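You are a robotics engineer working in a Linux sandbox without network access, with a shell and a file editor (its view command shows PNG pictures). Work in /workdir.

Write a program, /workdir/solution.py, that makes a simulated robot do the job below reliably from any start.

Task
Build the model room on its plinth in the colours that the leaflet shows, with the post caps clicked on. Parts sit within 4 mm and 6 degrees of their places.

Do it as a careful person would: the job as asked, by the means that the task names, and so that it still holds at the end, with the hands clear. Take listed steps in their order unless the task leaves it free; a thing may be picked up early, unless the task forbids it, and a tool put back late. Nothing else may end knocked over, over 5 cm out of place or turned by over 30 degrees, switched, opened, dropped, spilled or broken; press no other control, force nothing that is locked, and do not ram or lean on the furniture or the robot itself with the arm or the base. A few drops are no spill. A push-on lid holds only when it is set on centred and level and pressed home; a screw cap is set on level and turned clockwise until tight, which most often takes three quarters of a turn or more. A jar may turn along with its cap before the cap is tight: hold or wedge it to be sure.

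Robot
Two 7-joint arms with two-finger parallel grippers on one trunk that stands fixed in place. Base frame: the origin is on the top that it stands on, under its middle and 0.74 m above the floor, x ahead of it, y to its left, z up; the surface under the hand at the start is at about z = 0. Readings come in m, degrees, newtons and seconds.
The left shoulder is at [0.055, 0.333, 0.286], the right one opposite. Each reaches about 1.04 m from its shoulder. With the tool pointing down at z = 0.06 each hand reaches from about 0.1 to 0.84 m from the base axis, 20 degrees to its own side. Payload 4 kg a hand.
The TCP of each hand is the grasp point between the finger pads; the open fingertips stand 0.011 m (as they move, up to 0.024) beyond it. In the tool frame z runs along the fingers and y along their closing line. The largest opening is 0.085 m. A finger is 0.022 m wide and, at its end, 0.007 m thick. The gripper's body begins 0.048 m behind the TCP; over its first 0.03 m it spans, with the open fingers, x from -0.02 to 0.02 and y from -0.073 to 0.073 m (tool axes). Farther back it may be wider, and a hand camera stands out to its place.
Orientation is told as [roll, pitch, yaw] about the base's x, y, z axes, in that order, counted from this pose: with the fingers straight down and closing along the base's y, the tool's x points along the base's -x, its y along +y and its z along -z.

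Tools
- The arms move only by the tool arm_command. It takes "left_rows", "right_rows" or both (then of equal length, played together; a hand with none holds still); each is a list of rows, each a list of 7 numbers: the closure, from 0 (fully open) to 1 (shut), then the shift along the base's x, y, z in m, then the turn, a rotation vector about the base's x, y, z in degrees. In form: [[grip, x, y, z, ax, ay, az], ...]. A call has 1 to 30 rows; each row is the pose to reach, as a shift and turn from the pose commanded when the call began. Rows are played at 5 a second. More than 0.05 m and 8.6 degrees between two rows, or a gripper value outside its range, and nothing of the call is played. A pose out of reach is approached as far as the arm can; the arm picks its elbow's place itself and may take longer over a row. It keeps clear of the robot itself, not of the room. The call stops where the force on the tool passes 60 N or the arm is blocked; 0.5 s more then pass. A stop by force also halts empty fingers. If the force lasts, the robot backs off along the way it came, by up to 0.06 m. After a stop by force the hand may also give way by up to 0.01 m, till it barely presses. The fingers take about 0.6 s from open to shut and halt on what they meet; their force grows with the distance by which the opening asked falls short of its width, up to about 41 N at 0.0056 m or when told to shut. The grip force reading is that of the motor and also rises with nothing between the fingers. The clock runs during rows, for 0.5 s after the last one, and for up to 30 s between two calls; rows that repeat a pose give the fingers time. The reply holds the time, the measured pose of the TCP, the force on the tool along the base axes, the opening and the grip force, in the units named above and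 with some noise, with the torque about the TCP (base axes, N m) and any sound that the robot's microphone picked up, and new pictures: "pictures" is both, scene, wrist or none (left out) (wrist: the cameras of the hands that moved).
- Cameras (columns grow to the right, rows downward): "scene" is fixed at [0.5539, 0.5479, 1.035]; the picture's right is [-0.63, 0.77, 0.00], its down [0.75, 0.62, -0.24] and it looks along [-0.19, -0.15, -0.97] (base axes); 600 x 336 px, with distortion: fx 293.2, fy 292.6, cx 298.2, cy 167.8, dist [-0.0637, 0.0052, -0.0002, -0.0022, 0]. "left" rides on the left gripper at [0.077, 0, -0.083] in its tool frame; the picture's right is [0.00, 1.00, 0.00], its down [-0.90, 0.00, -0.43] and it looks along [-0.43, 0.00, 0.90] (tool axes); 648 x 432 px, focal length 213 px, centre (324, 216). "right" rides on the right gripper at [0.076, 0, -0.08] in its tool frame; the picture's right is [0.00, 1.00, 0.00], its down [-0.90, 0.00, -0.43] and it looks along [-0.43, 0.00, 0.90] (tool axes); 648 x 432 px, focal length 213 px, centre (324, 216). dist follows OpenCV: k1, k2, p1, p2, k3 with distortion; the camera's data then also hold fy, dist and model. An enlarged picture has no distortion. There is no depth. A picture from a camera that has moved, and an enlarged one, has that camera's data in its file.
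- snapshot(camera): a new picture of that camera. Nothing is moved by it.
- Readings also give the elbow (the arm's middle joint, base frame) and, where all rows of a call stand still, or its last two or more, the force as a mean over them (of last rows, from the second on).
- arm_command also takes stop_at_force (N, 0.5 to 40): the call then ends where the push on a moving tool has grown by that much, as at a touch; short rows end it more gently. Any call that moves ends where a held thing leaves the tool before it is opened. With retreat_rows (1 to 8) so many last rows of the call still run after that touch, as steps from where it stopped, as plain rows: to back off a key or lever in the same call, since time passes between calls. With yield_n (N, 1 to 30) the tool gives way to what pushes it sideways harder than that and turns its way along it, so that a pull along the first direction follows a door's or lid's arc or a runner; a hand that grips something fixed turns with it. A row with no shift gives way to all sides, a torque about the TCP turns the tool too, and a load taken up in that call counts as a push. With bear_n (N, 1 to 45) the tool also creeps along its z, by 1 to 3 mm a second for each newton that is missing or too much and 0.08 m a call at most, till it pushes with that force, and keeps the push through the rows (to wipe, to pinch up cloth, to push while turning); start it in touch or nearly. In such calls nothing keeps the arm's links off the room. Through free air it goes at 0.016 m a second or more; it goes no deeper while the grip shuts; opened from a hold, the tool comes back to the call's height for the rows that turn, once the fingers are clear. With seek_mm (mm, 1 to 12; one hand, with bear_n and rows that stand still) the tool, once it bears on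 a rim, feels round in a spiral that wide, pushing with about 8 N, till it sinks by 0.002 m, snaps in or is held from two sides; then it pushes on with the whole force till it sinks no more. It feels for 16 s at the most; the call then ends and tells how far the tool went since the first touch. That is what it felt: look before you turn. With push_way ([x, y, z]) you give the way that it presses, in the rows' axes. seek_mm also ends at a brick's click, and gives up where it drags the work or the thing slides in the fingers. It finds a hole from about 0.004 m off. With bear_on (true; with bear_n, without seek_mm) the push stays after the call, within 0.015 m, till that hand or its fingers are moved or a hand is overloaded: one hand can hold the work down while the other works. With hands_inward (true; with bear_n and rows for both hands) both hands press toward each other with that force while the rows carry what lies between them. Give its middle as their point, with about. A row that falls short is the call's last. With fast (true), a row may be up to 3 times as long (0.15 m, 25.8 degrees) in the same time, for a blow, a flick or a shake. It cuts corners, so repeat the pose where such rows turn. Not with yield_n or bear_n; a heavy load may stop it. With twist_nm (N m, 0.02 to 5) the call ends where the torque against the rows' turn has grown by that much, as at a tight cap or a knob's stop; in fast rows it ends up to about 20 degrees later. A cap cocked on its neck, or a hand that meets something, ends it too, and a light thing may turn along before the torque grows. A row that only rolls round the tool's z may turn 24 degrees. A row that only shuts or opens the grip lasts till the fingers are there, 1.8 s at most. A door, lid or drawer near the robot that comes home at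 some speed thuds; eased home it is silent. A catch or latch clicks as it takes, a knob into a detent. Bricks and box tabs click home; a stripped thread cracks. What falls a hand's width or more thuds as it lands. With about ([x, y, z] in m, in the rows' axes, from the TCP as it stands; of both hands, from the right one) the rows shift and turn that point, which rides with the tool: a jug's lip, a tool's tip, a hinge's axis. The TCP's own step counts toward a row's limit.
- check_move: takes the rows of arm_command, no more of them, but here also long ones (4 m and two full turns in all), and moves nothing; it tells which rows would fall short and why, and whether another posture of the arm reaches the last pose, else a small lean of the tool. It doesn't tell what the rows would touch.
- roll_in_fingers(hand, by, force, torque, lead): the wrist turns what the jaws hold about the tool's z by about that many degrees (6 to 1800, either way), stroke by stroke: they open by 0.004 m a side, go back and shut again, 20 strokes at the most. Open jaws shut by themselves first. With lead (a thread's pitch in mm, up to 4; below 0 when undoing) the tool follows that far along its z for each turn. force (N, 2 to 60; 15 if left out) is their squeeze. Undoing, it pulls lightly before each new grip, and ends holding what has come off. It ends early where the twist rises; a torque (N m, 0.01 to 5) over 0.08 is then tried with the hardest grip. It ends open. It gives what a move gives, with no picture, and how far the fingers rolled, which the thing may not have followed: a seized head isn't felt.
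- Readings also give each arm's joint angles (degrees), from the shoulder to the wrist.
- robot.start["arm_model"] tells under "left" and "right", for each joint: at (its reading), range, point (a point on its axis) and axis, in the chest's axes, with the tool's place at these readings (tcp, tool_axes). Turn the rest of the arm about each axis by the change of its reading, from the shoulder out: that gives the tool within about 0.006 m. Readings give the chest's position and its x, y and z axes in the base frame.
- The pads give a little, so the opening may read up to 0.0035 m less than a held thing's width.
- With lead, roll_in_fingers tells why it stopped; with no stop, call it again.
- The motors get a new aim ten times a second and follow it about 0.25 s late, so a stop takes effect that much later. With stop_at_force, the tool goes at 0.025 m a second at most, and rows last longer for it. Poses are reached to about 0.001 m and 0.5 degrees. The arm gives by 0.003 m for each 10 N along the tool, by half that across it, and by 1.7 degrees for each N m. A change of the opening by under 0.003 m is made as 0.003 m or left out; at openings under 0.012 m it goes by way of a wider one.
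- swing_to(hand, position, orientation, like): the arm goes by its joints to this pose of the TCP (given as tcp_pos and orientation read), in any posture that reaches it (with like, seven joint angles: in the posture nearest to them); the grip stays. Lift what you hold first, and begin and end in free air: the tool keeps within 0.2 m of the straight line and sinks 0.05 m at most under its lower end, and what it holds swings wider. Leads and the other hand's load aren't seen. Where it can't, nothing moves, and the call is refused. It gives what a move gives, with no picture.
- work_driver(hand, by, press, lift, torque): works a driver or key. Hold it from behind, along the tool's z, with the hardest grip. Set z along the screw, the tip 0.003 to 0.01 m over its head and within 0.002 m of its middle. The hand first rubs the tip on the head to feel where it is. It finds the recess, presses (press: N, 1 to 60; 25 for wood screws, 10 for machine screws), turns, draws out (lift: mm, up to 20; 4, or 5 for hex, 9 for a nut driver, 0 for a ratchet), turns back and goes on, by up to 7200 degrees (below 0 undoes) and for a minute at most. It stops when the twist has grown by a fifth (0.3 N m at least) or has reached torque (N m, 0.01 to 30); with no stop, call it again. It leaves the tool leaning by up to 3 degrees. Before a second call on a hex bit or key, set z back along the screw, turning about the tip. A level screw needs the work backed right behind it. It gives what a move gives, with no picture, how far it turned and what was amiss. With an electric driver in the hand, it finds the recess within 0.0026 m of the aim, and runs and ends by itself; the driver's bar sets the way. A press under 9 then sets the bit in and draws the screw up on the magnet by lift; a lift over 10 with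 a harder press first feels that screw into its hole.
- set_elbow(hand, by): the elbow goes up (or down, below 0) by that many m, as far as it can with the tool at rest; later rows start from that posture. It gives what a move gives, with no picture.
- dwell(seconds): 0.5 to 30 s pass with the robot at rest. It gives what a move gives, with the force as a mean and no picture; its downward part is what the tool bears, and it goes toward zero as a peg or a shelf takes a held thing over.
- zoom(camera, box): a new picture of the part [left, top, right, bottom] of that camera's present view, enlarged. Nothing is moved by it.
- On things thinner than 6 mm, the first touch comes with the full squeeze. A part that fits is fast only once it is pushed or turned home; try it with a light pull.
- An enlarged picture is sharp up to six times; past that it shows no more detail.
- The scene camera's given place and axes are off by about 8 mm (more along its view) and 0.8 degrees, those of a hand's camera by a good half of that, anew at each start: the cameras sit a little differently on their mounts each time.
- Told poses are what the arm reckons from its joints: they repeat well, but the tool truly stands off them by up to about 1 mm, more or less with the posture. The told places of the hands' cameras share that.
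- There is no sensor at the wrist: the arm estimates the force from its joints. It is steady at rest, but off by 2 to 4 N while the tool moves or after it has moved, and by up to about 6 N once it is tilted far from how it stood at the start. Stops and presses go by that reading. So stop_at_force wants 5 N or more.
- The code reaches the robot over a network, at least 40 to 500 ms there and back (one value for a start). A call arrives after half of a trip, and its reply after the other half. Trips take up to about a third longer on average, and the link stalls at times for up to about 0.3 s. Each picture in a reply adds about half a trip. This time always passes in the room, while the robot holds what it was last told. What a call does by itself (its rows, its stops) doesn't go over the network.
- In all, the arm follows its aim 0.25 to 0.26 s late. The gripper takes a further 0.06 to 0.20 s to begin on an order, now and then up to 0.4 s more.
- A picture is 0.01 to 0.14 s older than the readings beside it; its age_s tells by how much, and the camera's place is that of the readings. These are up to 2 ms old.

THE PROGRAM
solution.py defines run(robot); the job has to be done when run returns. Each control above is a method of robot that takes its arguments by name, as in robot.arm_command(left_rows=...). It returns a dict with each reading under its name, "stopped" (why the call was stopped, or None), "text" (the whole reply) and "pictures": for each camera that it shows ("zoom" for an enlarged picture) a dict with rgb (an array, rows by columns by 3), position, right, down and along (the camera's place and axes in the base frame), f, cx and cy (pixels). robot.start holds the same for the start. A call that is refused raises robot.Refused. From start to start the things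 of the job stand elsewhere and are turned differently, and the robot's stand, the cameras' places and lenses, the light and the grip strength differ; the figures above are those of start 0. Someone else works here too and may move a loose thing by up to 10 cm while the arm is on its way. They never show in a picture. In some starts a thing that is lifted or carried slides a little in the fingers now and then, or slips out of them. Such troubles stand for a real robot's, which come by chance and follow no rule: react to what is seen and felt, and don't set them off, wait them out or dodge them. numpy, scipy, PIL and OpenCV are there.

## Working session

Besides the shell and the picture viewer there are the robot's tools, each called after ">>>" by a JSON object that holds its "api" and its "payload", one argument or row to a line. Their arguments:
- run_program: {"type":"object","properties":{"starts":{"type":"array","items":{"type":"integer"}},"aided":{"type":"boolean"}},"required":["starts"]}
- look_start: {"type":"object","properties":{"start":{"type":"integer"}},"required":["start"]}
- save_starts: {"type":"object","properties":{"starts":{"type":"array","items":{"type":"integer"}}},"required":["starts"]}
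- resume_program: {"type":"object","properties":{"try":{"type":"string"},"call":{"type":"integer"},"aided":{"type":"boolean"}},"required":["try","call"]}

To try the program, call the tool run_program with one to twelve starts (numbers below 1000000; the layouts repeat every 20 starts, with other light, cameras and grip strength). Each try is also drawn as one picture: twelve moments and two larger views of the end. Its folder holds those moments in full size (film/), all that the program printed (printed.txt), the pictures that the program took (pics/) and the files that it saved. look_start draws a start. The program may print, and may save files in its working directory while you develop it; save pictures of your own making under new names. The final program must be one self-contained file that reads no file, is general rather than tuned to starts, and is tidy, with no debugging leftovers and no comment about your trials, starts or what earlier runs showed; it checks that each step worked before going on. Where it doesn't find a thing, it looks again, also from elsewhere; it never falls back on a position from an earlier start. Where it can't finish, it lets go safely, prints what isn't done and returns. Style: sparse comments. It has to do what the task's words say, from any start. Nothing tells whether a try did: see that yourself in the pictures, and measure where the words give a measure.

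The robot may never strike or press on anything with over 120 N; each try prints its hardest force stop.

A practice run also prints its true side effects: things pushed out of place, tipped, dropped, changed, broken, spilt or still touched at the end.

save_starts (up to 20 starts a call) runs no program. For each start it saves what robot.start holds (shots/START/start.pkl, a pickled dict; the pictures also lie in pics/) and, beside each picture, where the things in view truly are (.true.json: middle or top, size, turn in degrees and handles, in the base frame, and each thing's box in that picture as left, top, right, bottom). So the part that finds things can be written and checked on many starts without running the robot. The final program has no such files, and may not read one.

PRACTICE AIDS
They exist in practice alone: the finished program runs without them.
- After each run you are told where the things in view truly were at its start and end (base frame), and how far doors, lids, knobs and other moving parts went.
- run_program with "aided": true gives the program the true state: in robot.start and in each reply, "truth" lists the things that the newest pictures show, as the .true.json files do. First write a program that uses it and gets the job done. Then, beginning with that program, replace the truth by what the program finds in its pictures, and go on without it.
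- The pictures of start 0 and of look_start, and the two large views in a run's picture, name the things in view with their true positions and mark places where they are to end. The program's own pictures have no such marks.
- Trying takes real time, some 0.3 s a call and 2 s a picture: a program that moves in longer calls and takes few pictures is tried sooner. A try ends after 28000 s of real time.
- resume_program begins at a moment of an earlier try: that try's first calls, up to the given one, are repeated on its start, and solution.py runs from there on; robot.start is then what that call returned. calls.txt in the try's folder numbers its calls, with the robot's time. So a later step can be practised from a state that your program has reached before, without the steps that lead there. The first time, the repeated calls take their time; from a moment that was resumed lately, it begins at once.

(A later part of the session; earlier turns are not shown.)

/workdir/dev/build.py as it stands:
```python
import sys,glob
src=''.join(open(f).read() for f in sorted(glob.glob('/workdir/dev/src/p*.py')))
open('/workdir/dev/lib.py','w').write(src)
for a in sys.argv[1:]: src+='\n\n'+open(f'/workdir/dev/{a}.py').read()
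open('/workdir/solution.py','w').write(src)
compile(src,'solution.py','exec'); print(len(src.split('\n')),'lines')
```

>>> {"api": "run_program", "payload": {
  "starts": [363,364,365,366,367,368,369,372,373,376,391,401],
  "aided": true
}}

```text
start 363: the program ran to its end; ended at 1437 s after 679 calls; force stops 0; side effects: none; picture: runs/054_start363/film.png
truly, at the start (base frame, m): model plinth middle [0.355, 0.353, 0.011], turned 29.0 degrees; grooved post middle [0.28, 0.536, 0.085], turned 90.0 degrees; grooved post middle [0.28, 0.59, 0.085], turned 90.0 degrees; grooved post middle [0.28, 0.644, 0.085], turned 90.0 degrees; green dado panel middle [0.4, 0.077, 0.029], turned 105.0 degrees; blue dado panel middle [0.442, 0.088, 0.029], turned 105.0 degrees; dado rail middle [0.395, 0.59, 0.015], turned 90.0 degrees; dado rail middle [0.44, 0.59, 0.015], turned 90.0 degrees; yellow window wall middle [0.273, 0.042, 0.042], turned 105.0 degrees; pink clock wall middle [0.358, 0.065, 0.042], turned 105.0 degrees; post cap middle [0.34, 0.534, 0.017], turned 90.0 degrees; post cap middle [0.354, 0.58, 0.017], turned 71.0 degrees; post cap middle [0.357, 0.629, 0.017], turned -132.0 degrees; grey window wall middle [0.315, 0.054, 0.042], turned 105.0 degrees; wall panel rack middle [0.358, 0.065, 0.01], turned 105.0 degrees; folded teal t-shirt middle [0.12, 0.725, 0.031], turned 91.0 degrees
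truly, at the end (base frame, m): model plinth middle [0.373, 0.357, 0.011], turned 30.0 degrees; grooved post middle [0.346, 0.259, 0.08], turned 120.0 degrees; grooved post middle [0.4, 0.455, 0.08], turned -151.0 degrees; grooved post middle [0.275, 0.384, 0.08], turned 30.0 degrees; green dado panel middle [0.338, 0.42, 0.043], turned -150.0 degrees; dado rail middle [0.337, 0.42, 0.071], turned 30.0 degrees; dado rail middle [0.311, 0.322, 0.071], turned -61.0 degrees; yellow window wall middle [0.337, 0.42, 0.112], turned -150.0 degrees; pink clock wall middle [0.311, 0.322, 0.112], turned -60.0 degrees; post cap middle [0.275, 0.384, 0.157], turned 30.0 degrees; post cap middle [0.346, 0.259, 0.157], turned -5.0 degrees; post cap middle [0.4, 0.455, 0.157], turned -147.0 degrees; dose collar middle [0.23, -0.255, 0.007], turned 90.0 degrees; plunger knob middle [0.227, -0.18, 0.013], turned 90.0 degrees; barrel cap middle [0.16, -0.22, 0.009], turned 90.0 degrees; stirring paddle middle [0.085, -0.245, 0.061], turned 90.0 degrees
post 1: the part slipped out of the fingers
post 2: the part slipped out of the fingers
pink clock wall: the part slipped out of the fingers
pink clock wall: the wall is not in its place
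pink clock wall: no pink wall was found
The model room is built.

start 364: the program ran to its end; ended at 1419 s after 575 calls; force stops 0; side effects: none; picture: runs/054_start364/film.png
truly, at the start (base frame, m): model plinth middle [0.366, 0.36, 0.011], turned -138.0 degrees; grooved post middle [0.28, 0.536, 0.085], turned 90.0 degrees; grooved post middle [0.28, 0.59, 0.085], turned 90.0 degrees; grooved post middle [0.28, 0.644, 0.085], turned 90.0 degrees; green dado panel middle [0.403, 0.077, 0.029], turned 85.0 degrees; blue dado panel middle [0.447, 0.073, 0.029], turned 85.0 degrees; dado rail middle [0.395, 0.59, 0.015], turned 90.0 degrees; dado rail middle [0.44, 0.59, 0.015], turned 90.0 degrees; yellow window wall middle [0.272, 0.088, 0.042], turned 85.0 degrees; pink clock wall middle [0.359, 0.08, 0.042], turned 85.0 degrees; post cap middle [0.34, 0.534, 0.017], turned 90.0 degrees; post cap middle [0.34, 0.59, 0.017], turned 90.0 degrees; post cap middle [0.34, 0.646, 0.017], turned 90.0 degrees; post rack middle [0.355, 0.59, 0.014], turned 90.0 degrees; grey window wall middle [0.316, 0.084, 0.042], turned 85.0 degrees; wall panel rack middle [0.359, 0.08, 0.01], turned 85.0 degrees
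truly, at the end (base frame, m): model plinth middle [0.367, 0.36, 0.011], turned -138.0 degrees; grooved post middle [0.469, 0.354, 0.08], turned -48.0 degrees; grooved post middle [0.362, 0.258, 0.08], turned -138.0 degrees; grooved post middle [0.372, 0.461, 0.08], turned 132.0 degrees; green dado panel middle [0.415, 0.307, 0.043], turned 42.0 degrees; blue dado panel middle [0.42, 0.408, 0.043], turned -48.0 degrees; dado rail middle [0.42, 0.408, 0.071], turned 132.0 degrees; dado rail middle [0.415, 0.306, 0.071], turned 42.0 degrees; yellow window wall middle [0.415, 0.306, 0.112], turned -138.0 degrees; pink clock wall middle [0.421, 0.408, 0.112], turned -48.0 degrees; post cap middle [0.469, 0.354, 0.157], turned -122.0 degrees; post cap middle [0.372, 0.461, 0.157], turned 44.0 degrees; post cap middle [0.362, 0.258, 0.157], turned -78.0 degrees; dose collar middle [0.23, -0.255, 0.007], turned 90.0 degrees; plunger knob middle [0.227, -0.18, 0.013], turned 90.0 degrees; grey window wall middle [0.306, 0.071, 0.042], turned 91.0 degrees
post 3: the part slipped out of the fingers
pink clock wall: the part slipped out of the fingers
pink clock wall: the wall had to be slid clear first
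pink clock wall: the fingers did not close on the wall
pink clock wall: the fingers did not close on the wall
pink clock wall: the fingers did not close on the wall
pink clock wall: forced
The model room is built.

start 365: the program ran to its end; ended at 1290 s after 582 calls; force stops 0; side effects: none; picture: runs/054_start365/film.png
truly, at the start (base frame, m): model plinth middle [0.307, 0.333, 0.011], turned -178.0 degrees; grooved post middle [0.283, 0.544, 0.085], turned 85.0 degrees; grooved post middle [0.288, 0.598, 0.085], turned 85.0 degrees; grooved post middle [0.292, 0.652, 0.085], turned 85.0 degrees; green dado panel middle [0.365, 0.119, 0.029], turned 122.0 degrees; blue dado panel middle [0.403, 0.142, 0.029], turned 122.0 degrees; dado rail middle [0.402, 0.589, 0.015], turned 85.0 degrees; dado rail middle [0.447, 0.585, 0.015], turned 85.0 degrees; yellow window wall middle [0.253, 0.05, 0.042], turned 122.0 degrees; pink clock wall middle [0.328, 0.096, 0.042], turned 122.0 degrees; post cap middle [0.343, 0.537, 0.017], turned 85.0 degrees; post cap middle [0.348, 0.593, 0.017], turned 85.0 degrees; post cap middle [0.352, 0.649, 0.017], turned 85.0 degrees; grey window wall middle [0.29, 0.073, 0.042], turned 122.0 degrees; wall panel rack middle [0.328, 0.096, 0.01], turned 122.0 degrees; pump barrel middle [0.19, -0.1, 0.048], turned 90.0 degrees
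truly, at the end (base frame, m): model plinth middle [0.337, 0.314, 0.011], turned -178.0 degrees; grooved post middle [0.412, 0.245, 0.08], turned -88.0 degrees; grooved post middle [0.406, 0.389, 0.08], turned -178.0 degrees; grooved post middle [0.268, 0.239, 0.08], turned 2.0 degrees; green dado panel middle [0.34, 0.242, 0.043], turned -178.0 degrees; blue dado panel middle [0.409, 0.317, 0.043], turned 92.0 degrees; dado rail middle [0.34, 0.242, 0.071], turned -178.0 degrees; dado rail middle [0.409, 0.317, 0.071], turned 92.0 degrees; yellow window wall middle [0.34, 0.242, 0.112], turned -178.0 degrees; pink clock wall middle [0.409, 0.317, 0.112], turned 92.0 degrees; post cap middle [0.268, 0.239, 0.157], turned 132.0 degrees; post cap middle [0.406, 0.389, 0.157], turned -167.0 degrees; post cap middle [0.412, 0.245, 0.157], turned 148.0 degrees; dose collar middle [0.23, -0.255, 0.007], turned 90.0 degrees; plunger knob middle [0.227, -0.18, 0.013], turned 90.0 degrees; grey window wall middle [0.29, 0.073, 0.042], turned 122.0 degrees
post 2: the part slipped out of the fingers
blue dado panel: the part slipped out of the fingers
left dado rail: the part slipped out of the fingers
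left dado rail: the rail is not in its place
The model room is built.

start 366: the program ran to its end; ended at 1213 s after 514 calls; force stops 0; side effects: none; picture: runs/054_start366/film.png
truly, at the start (base frame, m): model plinth middle [0.322, 0.36, 0.011], turned 155.0 degrees; grooved post middle [0.293, 0.552, 0.085], turned 83.0 degrees; grooved post middle [0.3, 0.605, 0.085], turned 83.0 degrees; grooved post middle [0.307, 0.659, 0.085], turned 83.0 degrees; green dado panel middle [0.401, 0.108, 0.029], turned 109.0 degrees; blue dado panel middle [0.442, 0.122, 0.029], turned 109.0 degrees; dado rail middle [0.42, 0.635, 0.015], turned 83.0 degrees; dado rail middle [0.459, 0.585, 0.015], turned 83.0 degrees; yellow window wall middle [0.276, 0.065, 0.042], turned 109.0 degrees; pink clock wall middle [0.359, 0.094, 0.042], turned 109.0 degrees; post cap middle [0.378, 0.602, 0.017], turned 83.0 degrees; post cap middle [0.404, 0.536, 0.017], turned -43.0 degrees; post cap middle [0.367, 0.653, 0.017], turned 83.0 degrees; grey window wall middle [0.317, 0.08, 0.042], turned 109.0 degrees; wall panel rack middle [0.359, 0.094, 0.01], turned 109.0 degrees; pump barrel middle [0.19, -0.1, 0.048], turned 90.0 degrees
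truly, at the end (base frame, m): model plinth middle [0.382, 0.343, 0.011], turned 154.0 degrees; grooved post middle [0.415, 0.246, 0.08], turned -116.0 degrees; grooved post middle [0.479, 0.375, 0.08], turned 154.0 degrees; grooved post middle [0.286, 0.31, 0.08], turned -26.0 degrees; green dado panel middle [0.351, 0.278, 0.043], turned 154.0 degrees; blue dado panel middle [0.447, 0.311, 0.043], turned 63.0 degrees; dado rail middle [0.447, 0.31, 0.071], turned 64.0 degrees; dado rail middle [0.351, 0.278, 0.071], turned -26.0 degrees; yellow window wall middle [0.351, 0.278, 0.112], turned 154.0 degrees; pink clock wall middle [0.447, 0.311, 0.112], turned 64.0 degrees; post cap middle [0.479, 0.375, 0.157], turned 8.0 degrees; post cap middle [0.286, 0.31, 0.157], turned -114.0 degrees; post cap middle [0.415, 0.246, 0.157], turned 86.0 degrees; dose collar middle [0.23, -0.255, 0.007], turned 90.0 degrees; plunger knob middle [0.227, -0.18, 0.013], turned 90.0 degrees; grey window wall middle [0.317, 0.08, 0.042], turned 109.0 degrees
green dado panel: the part slipped out of the fingers
right dado rail: the part slipped out of the fingers
pink clock wall: the part slipped out of the fingers
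The model room is built.

start 367: the program ran to its end; ended at 1363 s after 629 calls; force stops 0; side effects: none; picture: runs/054_start367/film.png
truly, at the start (base frame, m): model plinth middle [0.365, 0.382, 0.011], turned 86.0 degrees; grooved post middle [0.28, 0.536, 0.085], turned 90.0 degrees; grooved post middle [0.28, 0.59, 0.085], turned 90.0 degrees; grooved post middle [0.28, 0.644, 0.085], turned 90.0 degrees; green dado panel middle [0.413, 0.134, 0.029], turned 84.0 degrees; blue dado panel middle [0.457, 0.129, 0.029], turned 84.0 degrees; dado rail middle [0.395, 0.59, 0.015], turned 90.0 degrees; dado rail middle [0.44, 0.59, 0.015], turned 90.0 degrees; yellow window wall middle [0.282, 0.147, 0.042], turned 84.0 degrees; pink clock wall middle [0.37, 0.138, 0.042], turned 84.0 degrees; post cap middle [0.34, 0.534, 0.017], turned 90.0 degrees; post cap middle [0.331, 0.605, 0.017], turned -86.0 degrees; post cap middle [0.348, 0.659, 0.017], turned 4.0 degrees; folded teal t-shirt middle [0.12, 0.725, 0.031], turned 91.0 degrees; grey window wall middle [0.326, 0.143, 0.042], turned 84.0 degrees; roller sleeve middle [0.125, 0.925, 0.051], turned 90.0 degrees
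truly, at the end (base frame, m): model plinth middle [0.365, 0.381, 0.011], turned 86.0 degrees; grooved post middle [0.433, 0.305, 0.08], turned 176.0 degrees; grooved post middle [0.289, 0.314, 0.08], turned -4.0 degrees; grooved post middle [0.298, 0.458, 0.08], turned -3.0 degrees; green dado panel middle [0.294, 0.386, 0.043], turned 86.0 degrees; blue dado panel middle [0.36, 0.309, 0.043], turned 176.0 degrees; dado rail middle [0.361, 0.309, 0.071], turned -4.0 degrees; dado rail middle [0.294, 0.385, 0.071], turned 86.0 degrees; yellow window wall middle [0.294, 0.386, 0.112], turned -94.0 degrees; pink clock wall middle [0.36, 0.31, 0.112], turned 176.0 degrees; post cap middle [0.289, 0.314, 0.157], turned 75.0 degrees; post cap middle [0.298, 0.458, 0.157], turned 164.0 degrees; post cap middle [0.433, 0.305, 0.157], turned 102.0 degrees; grey window wall middle [0.326, 0.143, 0.042], turned 84.0 degrees; dose collar middle [0.23, -0.255, 0.007], turned 90.0 degrees; plunger knob middle [0.227, -0.18, 0.013], turned 90.0 degrees
post 3: the part slipped out of the fingers
blue dado panel: the part slipped out of the fingers
blue dado panel: the dado is not in its place
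blue dado panel: forced
left dado rail: the part slipped out of the fingers
left dado rail: the rail is not in its place
yellow window wall: the part slipped out of the fingers
post cap 1: the part slipped out of the fingers
The model room is built.

start 368: the program ran to its end; ended at 4537 s after 1649 calls; force stops 0; side effects: model rail on the floor; picture: runs/054_start368/film.png
truly, at the start (base frame, m): model plinth middle [0.345, 0.358, 0.011], turned -119.0 degrees; grooved post middle [0.28, 0.536, 0.085], turned 90.0 degrees; grooved post middle [0.28, 0.59, 0.085], turned 90.0 degrees; grooved post middle [0.28, 0.644, 0.085], turned 90.0 degrees; green dado panel middle [0.377, 0.083, 0.029], turned 99.0 degrees; blue dado panel middle [0.42, 0.09, 0.029], turned 99.0 degrees; dado rail middle [0.395, 0.59, 0.015], turned 90.0 degrees; dado rail middle [0.44, 0.59, 0.015], turned 90.0 degrees; yellow window wall middle [0.246, 0.061, 0.042], turned 99.0 degrees; pink clock wall middle [0.333, 0.075, 0.042], turned 99.0 degrees; post cap middle [0.354, 0.55, 0.017], turned -11.0 degrees; post cap middle [0.34, 0.59, 0.017], turned 90.0 degrees; post cap middle [0.335, 0.684, 0.009], turned -44.0 degrees; folded teal t-shirt middle [0.12, 0.725, 0.031], turned 91.0 degrees; grey window wall middle [0.29, 0.068, 0.042], turned 99.0 degrees; roller sleeve middle [0.125, 0.925, 0.051], turned 90.0 degrees
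truly, at the end (base frame, m): model plinth middle [0.345, 0.358, 0.011], turned -119.0 degrees; grooved post middle [0.317, 0.456, 0.08], turned -29.0 degrees; grooved post middle [0.373, 0.26, 0.08], turned -119.0 degrees; grooved post middle [0.443, 0.386, 0.08], turned -29.0 degrees; green dado panel middle [0.408, 0.323, 0.043], turned -119.0 degrees; blue dado panel middle [0.38, 0.421, 0.043], turned 151.0 degrees; dado rail middle [0.381, 0.421, 0.071], turned -29.0 degrees; dado rail middle [0.871, 0.568, -0.733], turned -104.0 degrees; yellow window wall middle [0.246, 0.061, 0.042], turned 99.0 degrees; pink clock wall middle [0.333, 0.075, 0.042], turned 99.0 degrees; post cap middle [0.355, 0.55, 0.017], turned -11.0 degrees; post cap middle [0.341, 0.59, 0.017], turned 90.0 degrees; post cap middle [0.335, 0.684, 0.009], turned -44.0 degrees; dose collar middle [0.23, -0.255, 0.007], turned 90.0 degrees; plunger knob middle [0.227, -0.18, 0.013], turned 90.0 degrees; barrel cap middle [0.16, -0.22, 0.009], turned 90.0 degrees
post 3: the part slipped out of the fingers
right dado rail: the part slipped out of the fingers
right dado rail: the left hand did not get where it was sent
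right dado rail: no white rail was found
right dado rail: no white rail was found
right dado rail: no white rail was found
right dado rail: the left hand did not get where it was sent
right dado rail: no white rail was found
right dado rail: no white rail was found
right dado rail: the left hand did not get where it was sent
right dado rail: the left hand did not get where it was sent
right dado rail: the left hand did not get where it was sent
right dado rail: the left hand did not get where it was sent
right dado rail: the left hand did not get where it was sent
right dado rail: the left hand did not get where it was sent
right dado rail: the left hand did not get where it was sent
right dado rail: the left hand did not get where it was sent
Not done: right dado rail, pink clock wall, yellow window wall, post cap 1, post cap 2, post cap 3

start 369: the program ran to its end; ended at 1224 s after 616 calls; force stops 0; side effects: none; picture: runs/054_start369/film.png
truly, at the start (base frame, m): model plinth middle [0.328, 0.334, 0.011], turned 167.0 degrees; grooved post middle [0.28, 0.536, 0.085], turned 90.0 degrees; grooved post middle [0.28, 0.59, 0.085], turned 90.0 degrees; grooved post middle [0.28, 0.644, 0.085], turned 90.0 degrees; green dado panel middle [0.405, 0.056, 0.029], turned 80.0 degrees; blue dado panel middle [0.449, 0.048, 0.029], turned 80.0 degrees; dado rail middle [0.395, 0.59, 0.015], turned 90.0 degrees; dado rail middle [0.44, 0.59, 0.015], turned 90.0 degrees; yellow window wall middle [0.275, 0.079, 0.042], turned 80.0 degrees; pink clock wall middle [0.362, 0.064, 0.042], turned 80.0 degrees; post cap middle [0.331, 0.716, 0.009], turned -48.0 degrees; post cap middle [0.389, 0.741, 0.009], turned -179.0 degrees;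 post cap middle [0.351, 0.625, 0.017], turned 14.0 degrees; grey window wall middle [0.319, 0.072, 0.042], turned 80.0 degrees; wall panel rack middle [0.362, 0.064, 0.01], turned 80.0 degrees; folded teal t-shirt middle [0.12, 0.725, 0.031], turned 91.0 degrees
truly, at the end (base frame, m): model plinth middle [0.365, 0.329, 0.011], turned 168.0 degrees; grooved post middle [0.279, 0.274, 0.08], turned 78.0 degrees; grooved post middle [0.42, 0.243, 0.08], turned -13.0 degrees; grooved post middle [0.451, 0.384, 0.08], turned 168.0 degrees; green dado panel middle [0.35, 0.259, 0.043], turned 168.0 degrees; blue dado panel middle [0.435, 0.313, 0.043], turned -102.0 degrees; dado rail middle [0.436, 0.313, 0.071], turned 78.0 degrees; dado rail middle [0.35, 0.259, 0.071], turned -13.0 degrees; yellow window wall middle [0.35, 0.258, 0.112], turned 168.0 degrees; pink clock wall middle [0.435, 0.313, 0.112], turned 78.0 degrees; post cap middle [0.279, 0.274, 0.157], turned -83.0 degrees; post cap middle [0.451, 0.384, 0.157], turned -67.0 degrees; post cap middle [0.42, 0.243, 0.157], turned -102.0 degrees; dose collar middle [0.23, -0.255, 0.007], turned 90.0 degrees; plunger knob middle [0.227, -0.18, 0.013], turned 90.0 degrees; grey window wall middle [0.32, 0.071, 0.042], turned 80.0 degrees
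blue dado panel: the part slipped out of the fingers
right dado rail: the part slipped out of the fingers
right dado rail: forced
post cap 1: the part slipped out of the fingers
post cap 2: the part slipped out of the fingers
post cap 3: the part slipped out of the fingers
The model room is built.

start 372: the program ran to its end; ended at 3104 s after 1596 calls; force stops 0; side effects: model wall pink on the floor; picture: runs/054_start372/film.png
truly, at the start (base frame, m): model plinth middle [0.33, 0.376, 0.011], turned 90.0 degrees; grooved post middle [0.28, 0.536, 0.085], turned 90.0 degrees; grooved post middle [0.28, 0.59, 0.085], turned 90.0 degrees; grooved post middle [0.28, 0.644, 0.085], turned 90.0 degrees; green dado panel middle [0.362, 0.08, 0.029], turned 58.0 degrees; blue dado panel middle [0.399, 0.056, 0.029], turned 58.0 degrees; dado rail middle [0.395, 0.59, 0.015], turned 90.0 degrees; dado rail middle [0.458, 0.514, 0.015], turned 83.0 degrees; yellow window wall middle [0.249, 0.149, 0.042], turned 58.0 degrees; pink clock wall middle [0.324, 0.103, 0.042], turned 58.0 degrees; post cap middle [0.34, 0.534, 0.017], turned 90.0 degrees; post cap middle [0.34, 0.59, 0.017], turned 90.0 degrees; post cap middle [0.237, 0.57, 0.009], turned 110.0 degrees; grey window wall middle [0.287, 0.126, 0.042], turned 58.0 degrees; wall panel rack middle [0.324, 0.103, 0.01], turned 58.0 degrees; pump barrel middle [0.19, -0.1, 0.048], turned 90.0 degrees
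truly, at the end (base frame, m): model plinth middle [0.382, 0.312, 0.011], turned 87.0 degrees; grooved post middle [0.45, 0.236, 0.08], turned 177.0 degrees; grooved post middle [0.306, 0.243, 0.08], turned 88.0 degrees; grooved post middle [0.313, 0.387, 0.08], turned 176.0 degrees; green dado panel middle [0.31, 0.316, 0.043], turned 87.0 degrees; blue dado panel middle [0.378, 0.24, 0.043], turned 177.0 degrees; dado rail middle [0.31, 0.315, 0.071], turned 87.0 degrees; dado rail middle [0.378, 0.24, 0.071], turned 177.0 degrees; yellow window wall middle [0.249, 0.149, 0.042], turned 58.0 degrees; pink clock wall middle [1.274, 0.005, -0.737], turned -172.0 degrees; post cap middle [0.34, 0.534, 0.017], turned 90.0 degrees; post cap middle [0.34, 0.59, 0.017], turned 90.0 degrees; post cap middle [0.237, 0.57, 0.009], turned 110.0 degrees; dose collar middle [0.23, -0.255, 0.007], turned 90.0 degrees; grey window wall middle [0.287, 0.126, 0.042], turned 58.0 degrees; plunger knob middle [0.227, -0.18, 0.013], turned 90.0 degrees
post 1: the part slipped out of the fingers
blue dado panel: the part slipped out of the fingers
pink clock wall: the part slipped out of the fingers
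pink clock wall: the wall is not in its place
pink clock wall: no pink wall was found
pink clock wall: no pink wall was found
pink clock wall: no pink wall was found
pink clock wall: no pink wall was found
pink clock wall: no pink wall was found
pink clock wall: no pink wall was found
pink clock wall: no pink wall was found
pink clock wall: no pink wall was found
pink clock wall: no pink wall was found
pink clock wall: no pink wall was found
pink clock wall: no pink wall was found
pink clock wall: no pink wall was found
pink clock wall: no pink wall was found
pink clock wall: no pink wall was found
Not done: pink clock wall, yellow window wall, post cap 1, post cap 2, post cap 3

start 373: the program ran to its end; ended at 1279 s after 641 calls; force stops 0; side effects: none; picture: runs/054_start373/film.png
truly, at the start (base frame, m): model plinth middle [0.342, 0.341, 0.011], turned 88.0 degrees; grooved post middle [0.28, 0.536, 0.085], turned 90.0 degrees; grooved post middle [0.28, 0.59, 0.085], turned 90.0 degrees; grooved post middle [0.28, 0.644, 0.085], turned 90.0 degrees; green dado panel middle [0.39, 0.107, 0.029], turned 90.0 degrees; blue dado panel middle [0.434, 0.107, 0.029], turned 90.0 degrees; dado rail middle [0.395, 0.497, 0.007], turned 180.0 degrees; dado rail middle [0.479, 0.673, 0.006], turned 85.0 degrees; yellow window wall middle [0.258, 0.106, 0.042], turned 90.0 degrees; pink clock wall middle [0.346, 0.107, 0.042], turned 90.0 degrees; post cap middle [0.34, 0.534, 0.017], turned 90.0 degrees; post cap middle [0.473, 0.567, 0.009], turned 137.0 degrees; post cap middle [0.34, 0.646, 0.017], turned 90.0 degrees; grey window wall middle [0.302, 0.107, 0.042], turned 90.0 degrees; wall panel rack middle [0.346, 0.107, 0.01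], turned 90.0 degrees; pump barrel middle [0.19, -0.1, 0.048], turned 90.0 degrees
truly, at the end (base frame, m): model plinth middle [0.381, 0.343, 0.011], turned 88.0 degrees; grooved post middle [0.306, 0.274, 0.08], turned -92.0 degrees; grooved post middle [0.45, 0.268, 0.08], turned -92.0 degrees; grooved post middle [0.312, 0.418, 0.08], turned -92.0 degrees; green dado panel middle [0.309, 0.346, 0.043], turned 87.0 degrees; blue dado panel middle [0.377, 0.271, 0.043], turned -2.0 degrees; dado rail middle [0.378, 0.271, 0.071], turned 177.0 degrees; dado rail middle [0.309, 0.346, 0.071], turned -93.0 degrees; yellow window wall middle [0.309, 0.347, 0.112], turned -93.0 degrees; pink clock wall middle [0.377, 0.272, 0.112], turned 178.0 degrees; post cap middle [0.306, 0.274, 0.157], turned -168.0 degrees; post cap middle [0.45, 0.268, 0.157], turned 134.0 degrees; post cap middle [0.312, 0.418, 0.157], turned -2.0 degrees; dose collar middle [0.23, -0.255, 0.007], turned 90.0 degrees; grey window wall middle [0.302, 0.107, 0.042], turned 90.0 degrees; plunger knob middle [0.227, -0.18, 0.013], turned 90.0 degrees
post 3: the part slipped out of the fingers
post 3: the post is not in its place
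blue dado panel: the part slipped out of the fingers
green dado panel: the part slipped out of the fingers
green dado panel: the part slipped out of the fingers
right dado rail: forced
yellow window wall: the part slipped out of the fingers
yellow window wall: the wall is not in its place
yellow window wall: the wall had to be slid clear first
The model room is built.

start 376: the program ran to its end; ended at 2030 s after 611 calls; force stops 0; side effects: model post on the floor; model rail on the floor; picture: runs/054_start376/film.png
truly, at the start (base frame, m): model plinth middle [0.29, 0.358, 0.011], turned -177.0 degrees; grooved post middle [0.28, 0.536, 0.085], turned 90.0 degrees; grooved post middle [0.28, 0.59, 0.085], turned 90.0 degrees; grooved post middle [0.28, 0.644, 0.085], turned 90.0 degrees; green dado panel middle [0.396, 0.062, 0.029], turned 86.0 degrees; blue dado panel middle [0.44, 0.059, 0.029], turned 86.0 degrees; dado rail middle [0.395, 0.59, 0.015], turned 90.0 degrees; dado rail middle [0.48, 0.616, 0.006], turned 97.0 degrees; yellow window wall middle [0.265, 0.07, 0.042], turned 86.0 degrees; pink clock wall middle [0.353, 0.065, 0.042], turned 86.0 degrees; post cap middle [0.366, 0.479, 0.01], turned 9.0 degrees; post cap middle [0.338, 0.556, 0.017], turned 94.0 degrees; post cap middle [0.47, 0.506, 0.013], turned 4.0 degrees; grey window wall middle [0.309, 0.068, 0.042], turned 86.0 degrees; wall panel rack middle [0.353, 0.065, 0.01], turned 86.0 degrees; pump barrel middle [0.19, -0.1, 0.048], turned 90.0 degrees
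truly, at the end (base frame, m): model plinth middle [0.364, 0.413, 0.021], turned -160.0 degrees; grooved post middle [-0.115, 0.72, 0.076], turned -155.0 degrees; grooved post middle [0.43, 0.755, 0.011], turned 30.0 degrees; grooved post middle [0.895, 0.567, -0.729], turned 112.0 degrees; green dado panel middle [0.396, 0.062, 0.029], turned 86.0 degrees; blue dado panel middle [0.44, 0.059, 0.029], turned 86.0 degrees; dado rail middle [0.395, 0.595, 0.015], turned 90.0 degrees; yellow window wall middle [0.265, 0.07, 0.042], turned 86.0 degrees; pink clock wall middle [0.353, 0.065, 0.042], turned 86.0 degrees; post cap middle [0.338, 0.556, 0.017], turned 94.0 degrees; post cap middle [0.47, 0.507, 0.012], turned 3.0 degrees; dose collar middle [0.23, -0.255, 0.007], turned 90.0 degrees; plunger knob middle [0.227, -0.18, 0.013], turned 90.0 degrees; barrel cap middle [0.16, -0.22, 0.009], turned 90.0 degrees; grey window wall middle [0.309, 0.068, 0.042], turned 86.0 degrees; stirring paddle middle [0.085, -0.245, 0.061], turned 90.0 degrees
post 3: the part slipped out of the fingers
post 3: the post is not where it was
post 3: forced
post 3: the post is not where it was
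post 3: the plinth was not found again
post 3: the plinth was not found again
post 3: the plinth was not found again
post 3: the post is not where it was
post 3: the part slipped out of the fingers
post 3: the plinth was not found again
post 3: the plinth was not found again
post 3: the plinth was not found again
post 3: the plinth was not found again
post 3: the plinth was not found again
post 3: the plinth was not found again
post 3: the part slipped out of the fingers
last check: the plinth was not found again
last check: the plinth was not found again
Not done: post 3, blue dado panel, green dado panel, left dado rail, right dado rail, pink clock wall, yellow window wall, post cap 1, post cap 2, post cap 3

start 391: the program ran to its end; ended at 1476 s after 652 calls; force stops 0; side effects: none; picture: runs/054_start391/film.png
truly, at the start (base frame, m): model plinth middle [0.396, 0.329, 0.011], turned -79.0 degrees; grooved post middle [0.28, 0.536, 0.085], turned 90.0 degrees; grooved post middle [0.28, 0.59, 0.085], turned 90.0 degrees; grooved post middle [0.28, 0.644, 0.085], turned 90.0 degrees; green dado panel middle [0.377, 0.072, 0.029], turned 86.0 degrees; blue dado panel middle [0.421, 0.069, 0.029], turned 86.0 degrees; dado rail middle [0.395, 0.59, 0.015], turned 90.0 degrees; dado rail middle [0.478, 0.523, 0.006], turned -94.0 degrees; yellow window wall middle [0.245, 0.081, 0.042], turned 86.0 degrees; pink clock wall middle [0.333, 0.075, 0.042], turned 86.0 degrees; post cap middle [0.237, 0.554, 0.011], turned 82.0 degrees; post cap middle [0.316, 0.593, 0.017], turned 90.0 degrees; post cap middle [0.35, 0.549, 0.017], turned 145.0 degrees; grey window wall middle [0.289, 0.078, 0.042], turned 86.0 degrees; wall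 panel rack middle [0.333, 0.075, 0.01], turned 86.0 degrees; post rack middle [0.355, 0.59, 0.014], turned 90.0 degrees
truly, at the end (base frame, m): model plinth middle [0.396, 0.329, 0.011], turned -79.0 degrees; grooved post middle [0.453, 0.413, 0.08], turned 101.0 degrees; grooved post middle [0.312, 0.387, 0.08], turned 10.0 degrees; grooved post middle [0.48, 0.271, 0.08], turned 100.0 degrees; green dado panel middle [0.467, 0.342, 0.043], turned -79.0 degrees; blue dado panel middle [0.383, 0.4, 0.043], turned -169.0 degrees; dado rail middle [0.467, 0.342, 0.071], turned 101.0 degrees; dado rail middle [0.383, 0.4, 0.071], turned -169.0 degrees; yellow window wall middle [0.467, 0.342, 0.112], turned -79.0 degrees; pink clock wall middle [0.383, 0.4, 0.112], turned -170.0 degrees; post cap middle [0.312, 0.387, 0.157], turned -90.0 degrees; post cap middle [0.453, 0.413, 0.157], turned 101.0 degrees; post cap middle [0.48, 0.271, 0.157], turned -86.0 degrees; dose collar middle [0.23, -0.255, 0.007], turned 90.0 degrees; plunger knob middle [0.227, -0.18, 0.013], turned 90.0 degrees; grey window wall middle [0.289, 0.078, 0.042], turned 86.0 degrees
post 1: the part slipped out of the fingers
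right dado rail: the part slipped out of the fingers
right dado rail: the rail is not in its place
The model room is built.

start 401: the program ran to its end; ended at 1308 s after 631 calls; force stops 0; side effects: none; picture: runs/054_start401/film.png
truly, at the start (base frame, m): model plinth middle [0.246, 0.408, 0.011], turned -180.0 degrees; grooved post middle [0.17, 0.214, 0.085], turned -90.0 degrees; grooved post middle [0.17, 0.16, 0.085], turned -90.0 degrees; grooved post middle [0.17, 0.106, 0.085], turned -90.0 degrees; green dado panel middle [0.031, 0.638, 0.029], turned -86.0 degrees; blue dado panel middle [-0.013, 0.635, 0.029], turned -86.0 degrees; dado rail middle [0.055, 0.16, 0.015], turned -90.0 degrees; dado rail middle [0.01, 0.16, 0.015], turned -90.0 degrees; yellow window wall middle [0.162, 0.647, 0.042], turned -86.0 degrees; pink clock wall middle [0.075, 0.641, 0.042], turned -86.0 degrees; post cap middle [0.11, 0.216, 0.017], turned -90.0 degrees; teal t-shirt middle [0.383, 0.599, 0.032], its own corners (two of the hem, then the upper outer ends) [[0.304, 0.595, 0.001], [0.376, 0.603, 0.001], [0.432, 0.501, 0.001], [0.328, 0.676, 0.001]], the middle of its top edge [0.467, 0.577, 0.005], 20% lying open; leaflet middle [0.647, 0.355, 0.133], turned -92.0 degrees; folded teal t-shirt middle [0.33, 0.025, 0.031], turned -89.0 degrees; folded teal t-shirt middle [0.34, 0.029, 0.01], turned -91.0 degrees; roller sleeve middle [0.325, -0.175, 0.051], turned -90.0 degrees
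truly, at the end (base frame, m): model plinth middle [0.358, 0.378, 0.011], turned 178.0 degrees; grooved post middle [0.427, 0.304, 0.08], turned -92.0 degrees; grooved post middle [0.432, 0.448, 0.08], turned -92.0 degrees; grooved post middle [0.283, 0.308, 0.08], turned -2.0 degrees; green dado panel middle [0.356, 0.306, 0.043], turned 178.0 degrees; blue dado panel middle [0.43, 0.375, 0.043], turned 88.0 degrees; dado rail middle [0.43, 0.375, 0.071], turned -92.0 degrees; dado rail middle [0.355, 0.306, 0.071], turned -2.0 degrees; yellow window wall middle [0.355, 0.306, 0.112], turned 178.0 degrees; pink clock wall middle [0.43, 0.376, 0.112], turned 88.0 degrees; post cap middle [0.283, 0.308, 0.157], turned -44.0 degrees; post cap middle [0.427, 0.304, 0.157], turned 141.0 degrees; post cap middle [0.432, 0.448, 0.157], turned 43.0 degrees; roller frame middle [0.362, -0.39, 0.093], turned 0.0 degrees; roller sleeve middle [0.325, -0.175, 0.051], turned -90.0 degrees; flanged roller hub middle [0.305, -0.29, 0.009], turned -90.0 degrees
post 2: the part slipped out of the fingers
post 3: the part slipped out of the fingers
post 3: the post is not in its place
blue dado panel: the part slipped out of the fingers
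blue dado panel: the right hand did not get where it was sent
pink clock wall: the part slipped out of the fingers
post cap 1: the part slipped out of the fingers
post cap 1: the cap is not in its place
The model room is built.
```

```bash
cd /workdir && python3 dev/build.py; for s in 368 372; do grep "STRESS drop" runs/054_start$s/log.txt | tail -1; done; tail -n +$(grep -n "STRESS drop" runs/054_start376/log.txt | head -1 | cut -d: -f1) runs/054_start376/log.txt | grep -v "shove -> False" | cut -c1-175 | head -60
```

```text
2283 lines
[290]  STRESS drop at (439,582,222)
[324]  STRESS drop at (367,239,265)
[112]  STRESS drop at (314,587,227)
[112]  !! do Dropped('the part slipped out of the fingers')
[113]  > arm r  (359.7,-329.7,329.7) F (0.8,0.9,0.4) w 0.0852  thud
[115] do =========== post 3 t=334 cpu=84
[121]  inspect -> 
       cap/gol q1.14 s0.89 n162 (338.2,556.1,15.7)y0.0t0.0 true(338,556,17)y94t0
       rail/whi q0.99 s0.80 n322 (395.1,590.4,14.7)y90.1t0.0 true(395,590,15)y90t0
[127]  inspect -> 
[134]  inspect -> 
[142]  inspect -> 
[142]   untwist left [-42.8 -28.7  67.4 133.1  29.9  61.9  72.4]
[145]   untwist -> [-27.2  -0.5 -11.7  98.8   0.   81.4  -4.7]
[151]  inspect -> 
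       post/whi q1.08 s0.78 n159 (414.5,607.0,30.9)y3.9t102.1 true(410,606,36)y-180t102
       rail/whi q1.05 s0.87 n233 (394.7,590.7,15.6)y90.0t0.0 true(395,590,15)y90t0
[151]  pick post/whi q1.08 s0.78 n159 (414.5,607.0,30.9)y3.9t102.1 true(410,606,36)y-180t102 grip(15,0,43) pitch95 cost2.6 open38
[157]  pick -> w0.0221
[158]  hand_over 
[162]   measure_hold -> post/whi q0.76 s0.80 n65 (422.1,114.5,280.1)y57.6t90.0 true(417,114,285)y121t90 hold(-43.8,-0.4,12.1)(-0.1,-94.9,-0.3)
[167]  hand_over -> w0.036 0.0221
[167]  take_back 
[168]   pick (379.7,100.1,321.4) true(380,114,321)y0t0 grip(0,0,44) pitch0 cost0.0 open38
[170]    !! pick Trouble('the post is not where it was')
[172] do =========== post 3 t=520 cpu=121
[172]  STRESS askew in take_back
[172]  !! do Askew('forced')
[175] put_aside right
[199]   > arm r  (354.2,-158.1,90.8) F (-0.5,0.6,0.6) w 0.0848  thud
[200] put_aside -> (323.8,-120.0,0.0)
[201] do =========== post 3 t=568 cpu=121
[208]  inspect -> 
       post/whi q1.19 s0.86 n259 (360.7,-166.3,11.6)y-26.3t90.0 true(358,-163,16)y-141t90
[208]  pick post/whi q1.19 s0.86 n259 (360.7,-166.3,11.6)y-26.3t90.0 true(358,-163,16)y-141t90 grip(15,0,21) pitch85 cost2.6 open38
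[215]  pick -> w0.0221
[216]  hand_over 
[219]   measure_hold -> post/whi q0.86 s0.80 n78 (338.6,113.8,280.2)y-84.1t90.0 true(344,114,284)y90t90 hold(-20.6,0.3,16.8)(0.0,-84.8,-0.1)
[224]  hand_over -> w0.036 0.0221
[224]  take_back 
[225]   pick (380.4,99.7,321.5) true(380,114,321)y90t0 grip(0,0,44) pitch0 cost0.0 open38
[228]    !! pick Trouble('the post is not where it was')
[230] do =========== post 3 t=654 cpu=130
[230]  take_back 
[231]   pick (380.6,99.5,321.4) true(381,114,321)y90t0 grip(0,0,44) pitch0 cost0.0 open38
[237]   pick -> w0.0221
[238]  take_back -> w0.0221 0.042
[245]  measure_hold -> post/whi q0.59 s0.47 n146 (413.5,417.7,123.9)y91.5t6.4 true(412,426,124)y91t0 hold(-4.0,-1.0,42.9)(0.2,-6.3,-0.1)
[248]  measure_hold -> post/whi q0.64 s0.52 n131 (413.8,413.9,120.5)y91.5t2.4 true(412,422,123)y91t7 hold(-4.9,-1.1,46.1)(0.2,-8.7,-0.1)
[253]   measure_hold -> post/whi q0.60 s0.48 n97 (413.3,418.8,102.6)y91.8t1.4 true(412,426,103)y92t9 hold(-4.9,-0.8,43.8)(0.1,-7.4,-0.1)
[255]  plant -> False tcp(414.0,412.4,144.6) seat(413.1,414.4,129.6) () true(414,420,102)y93t7
[259]  measure_hold -> post/whi q0.63 s0.50 n130 (413.8,414.2,121.7)y91.8t2.0 true(412,422,125)y92t7 hold(-5.1,-1.3,45.4)(0.3,-9.2,-0.1)
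[263]  plant -> False tcp(412.3,418.9,139.5) seat(412.8,416.0,131.2) () true(412,425,98)y92t7
[267]  measure_hold -> post/whi q0.64 s0.51 n116 (412.9,416.5,124.9)y91.5t3.8 true(412,424,128)y91t4 hold(-7.0,-0.6,44.2)(-0.0,-12.8,-0.1)
[267]  find_plinth 
[274]   !! find_plinth Trouble('the plinth was not found again')
[276] do =========== post 3 t=803 cpu=168
[279]  measure_hold -> post/whi q0.37 s0.35 n132 (414.5,412.2,124.6)y91.7t3.5 true(413,427,127)y91t6 hold(-5.3,-1.0,43.8)(0.2,-9.3,-0.1)
[279]  find_plinth 
[286]   !! find_plinth Trouble('the plinth was not found again')
[288] do =========== post 3 t=865 cpu=207
[291]  measure_hold -> post/whi q0.45 s0.37 n120 (413.9,415.9,124.2)y91.6t2.5 true(413,430,127)y91t9 hold(-6.7,-0.8,42.4)(0.2,-11.6,-0.1)
```

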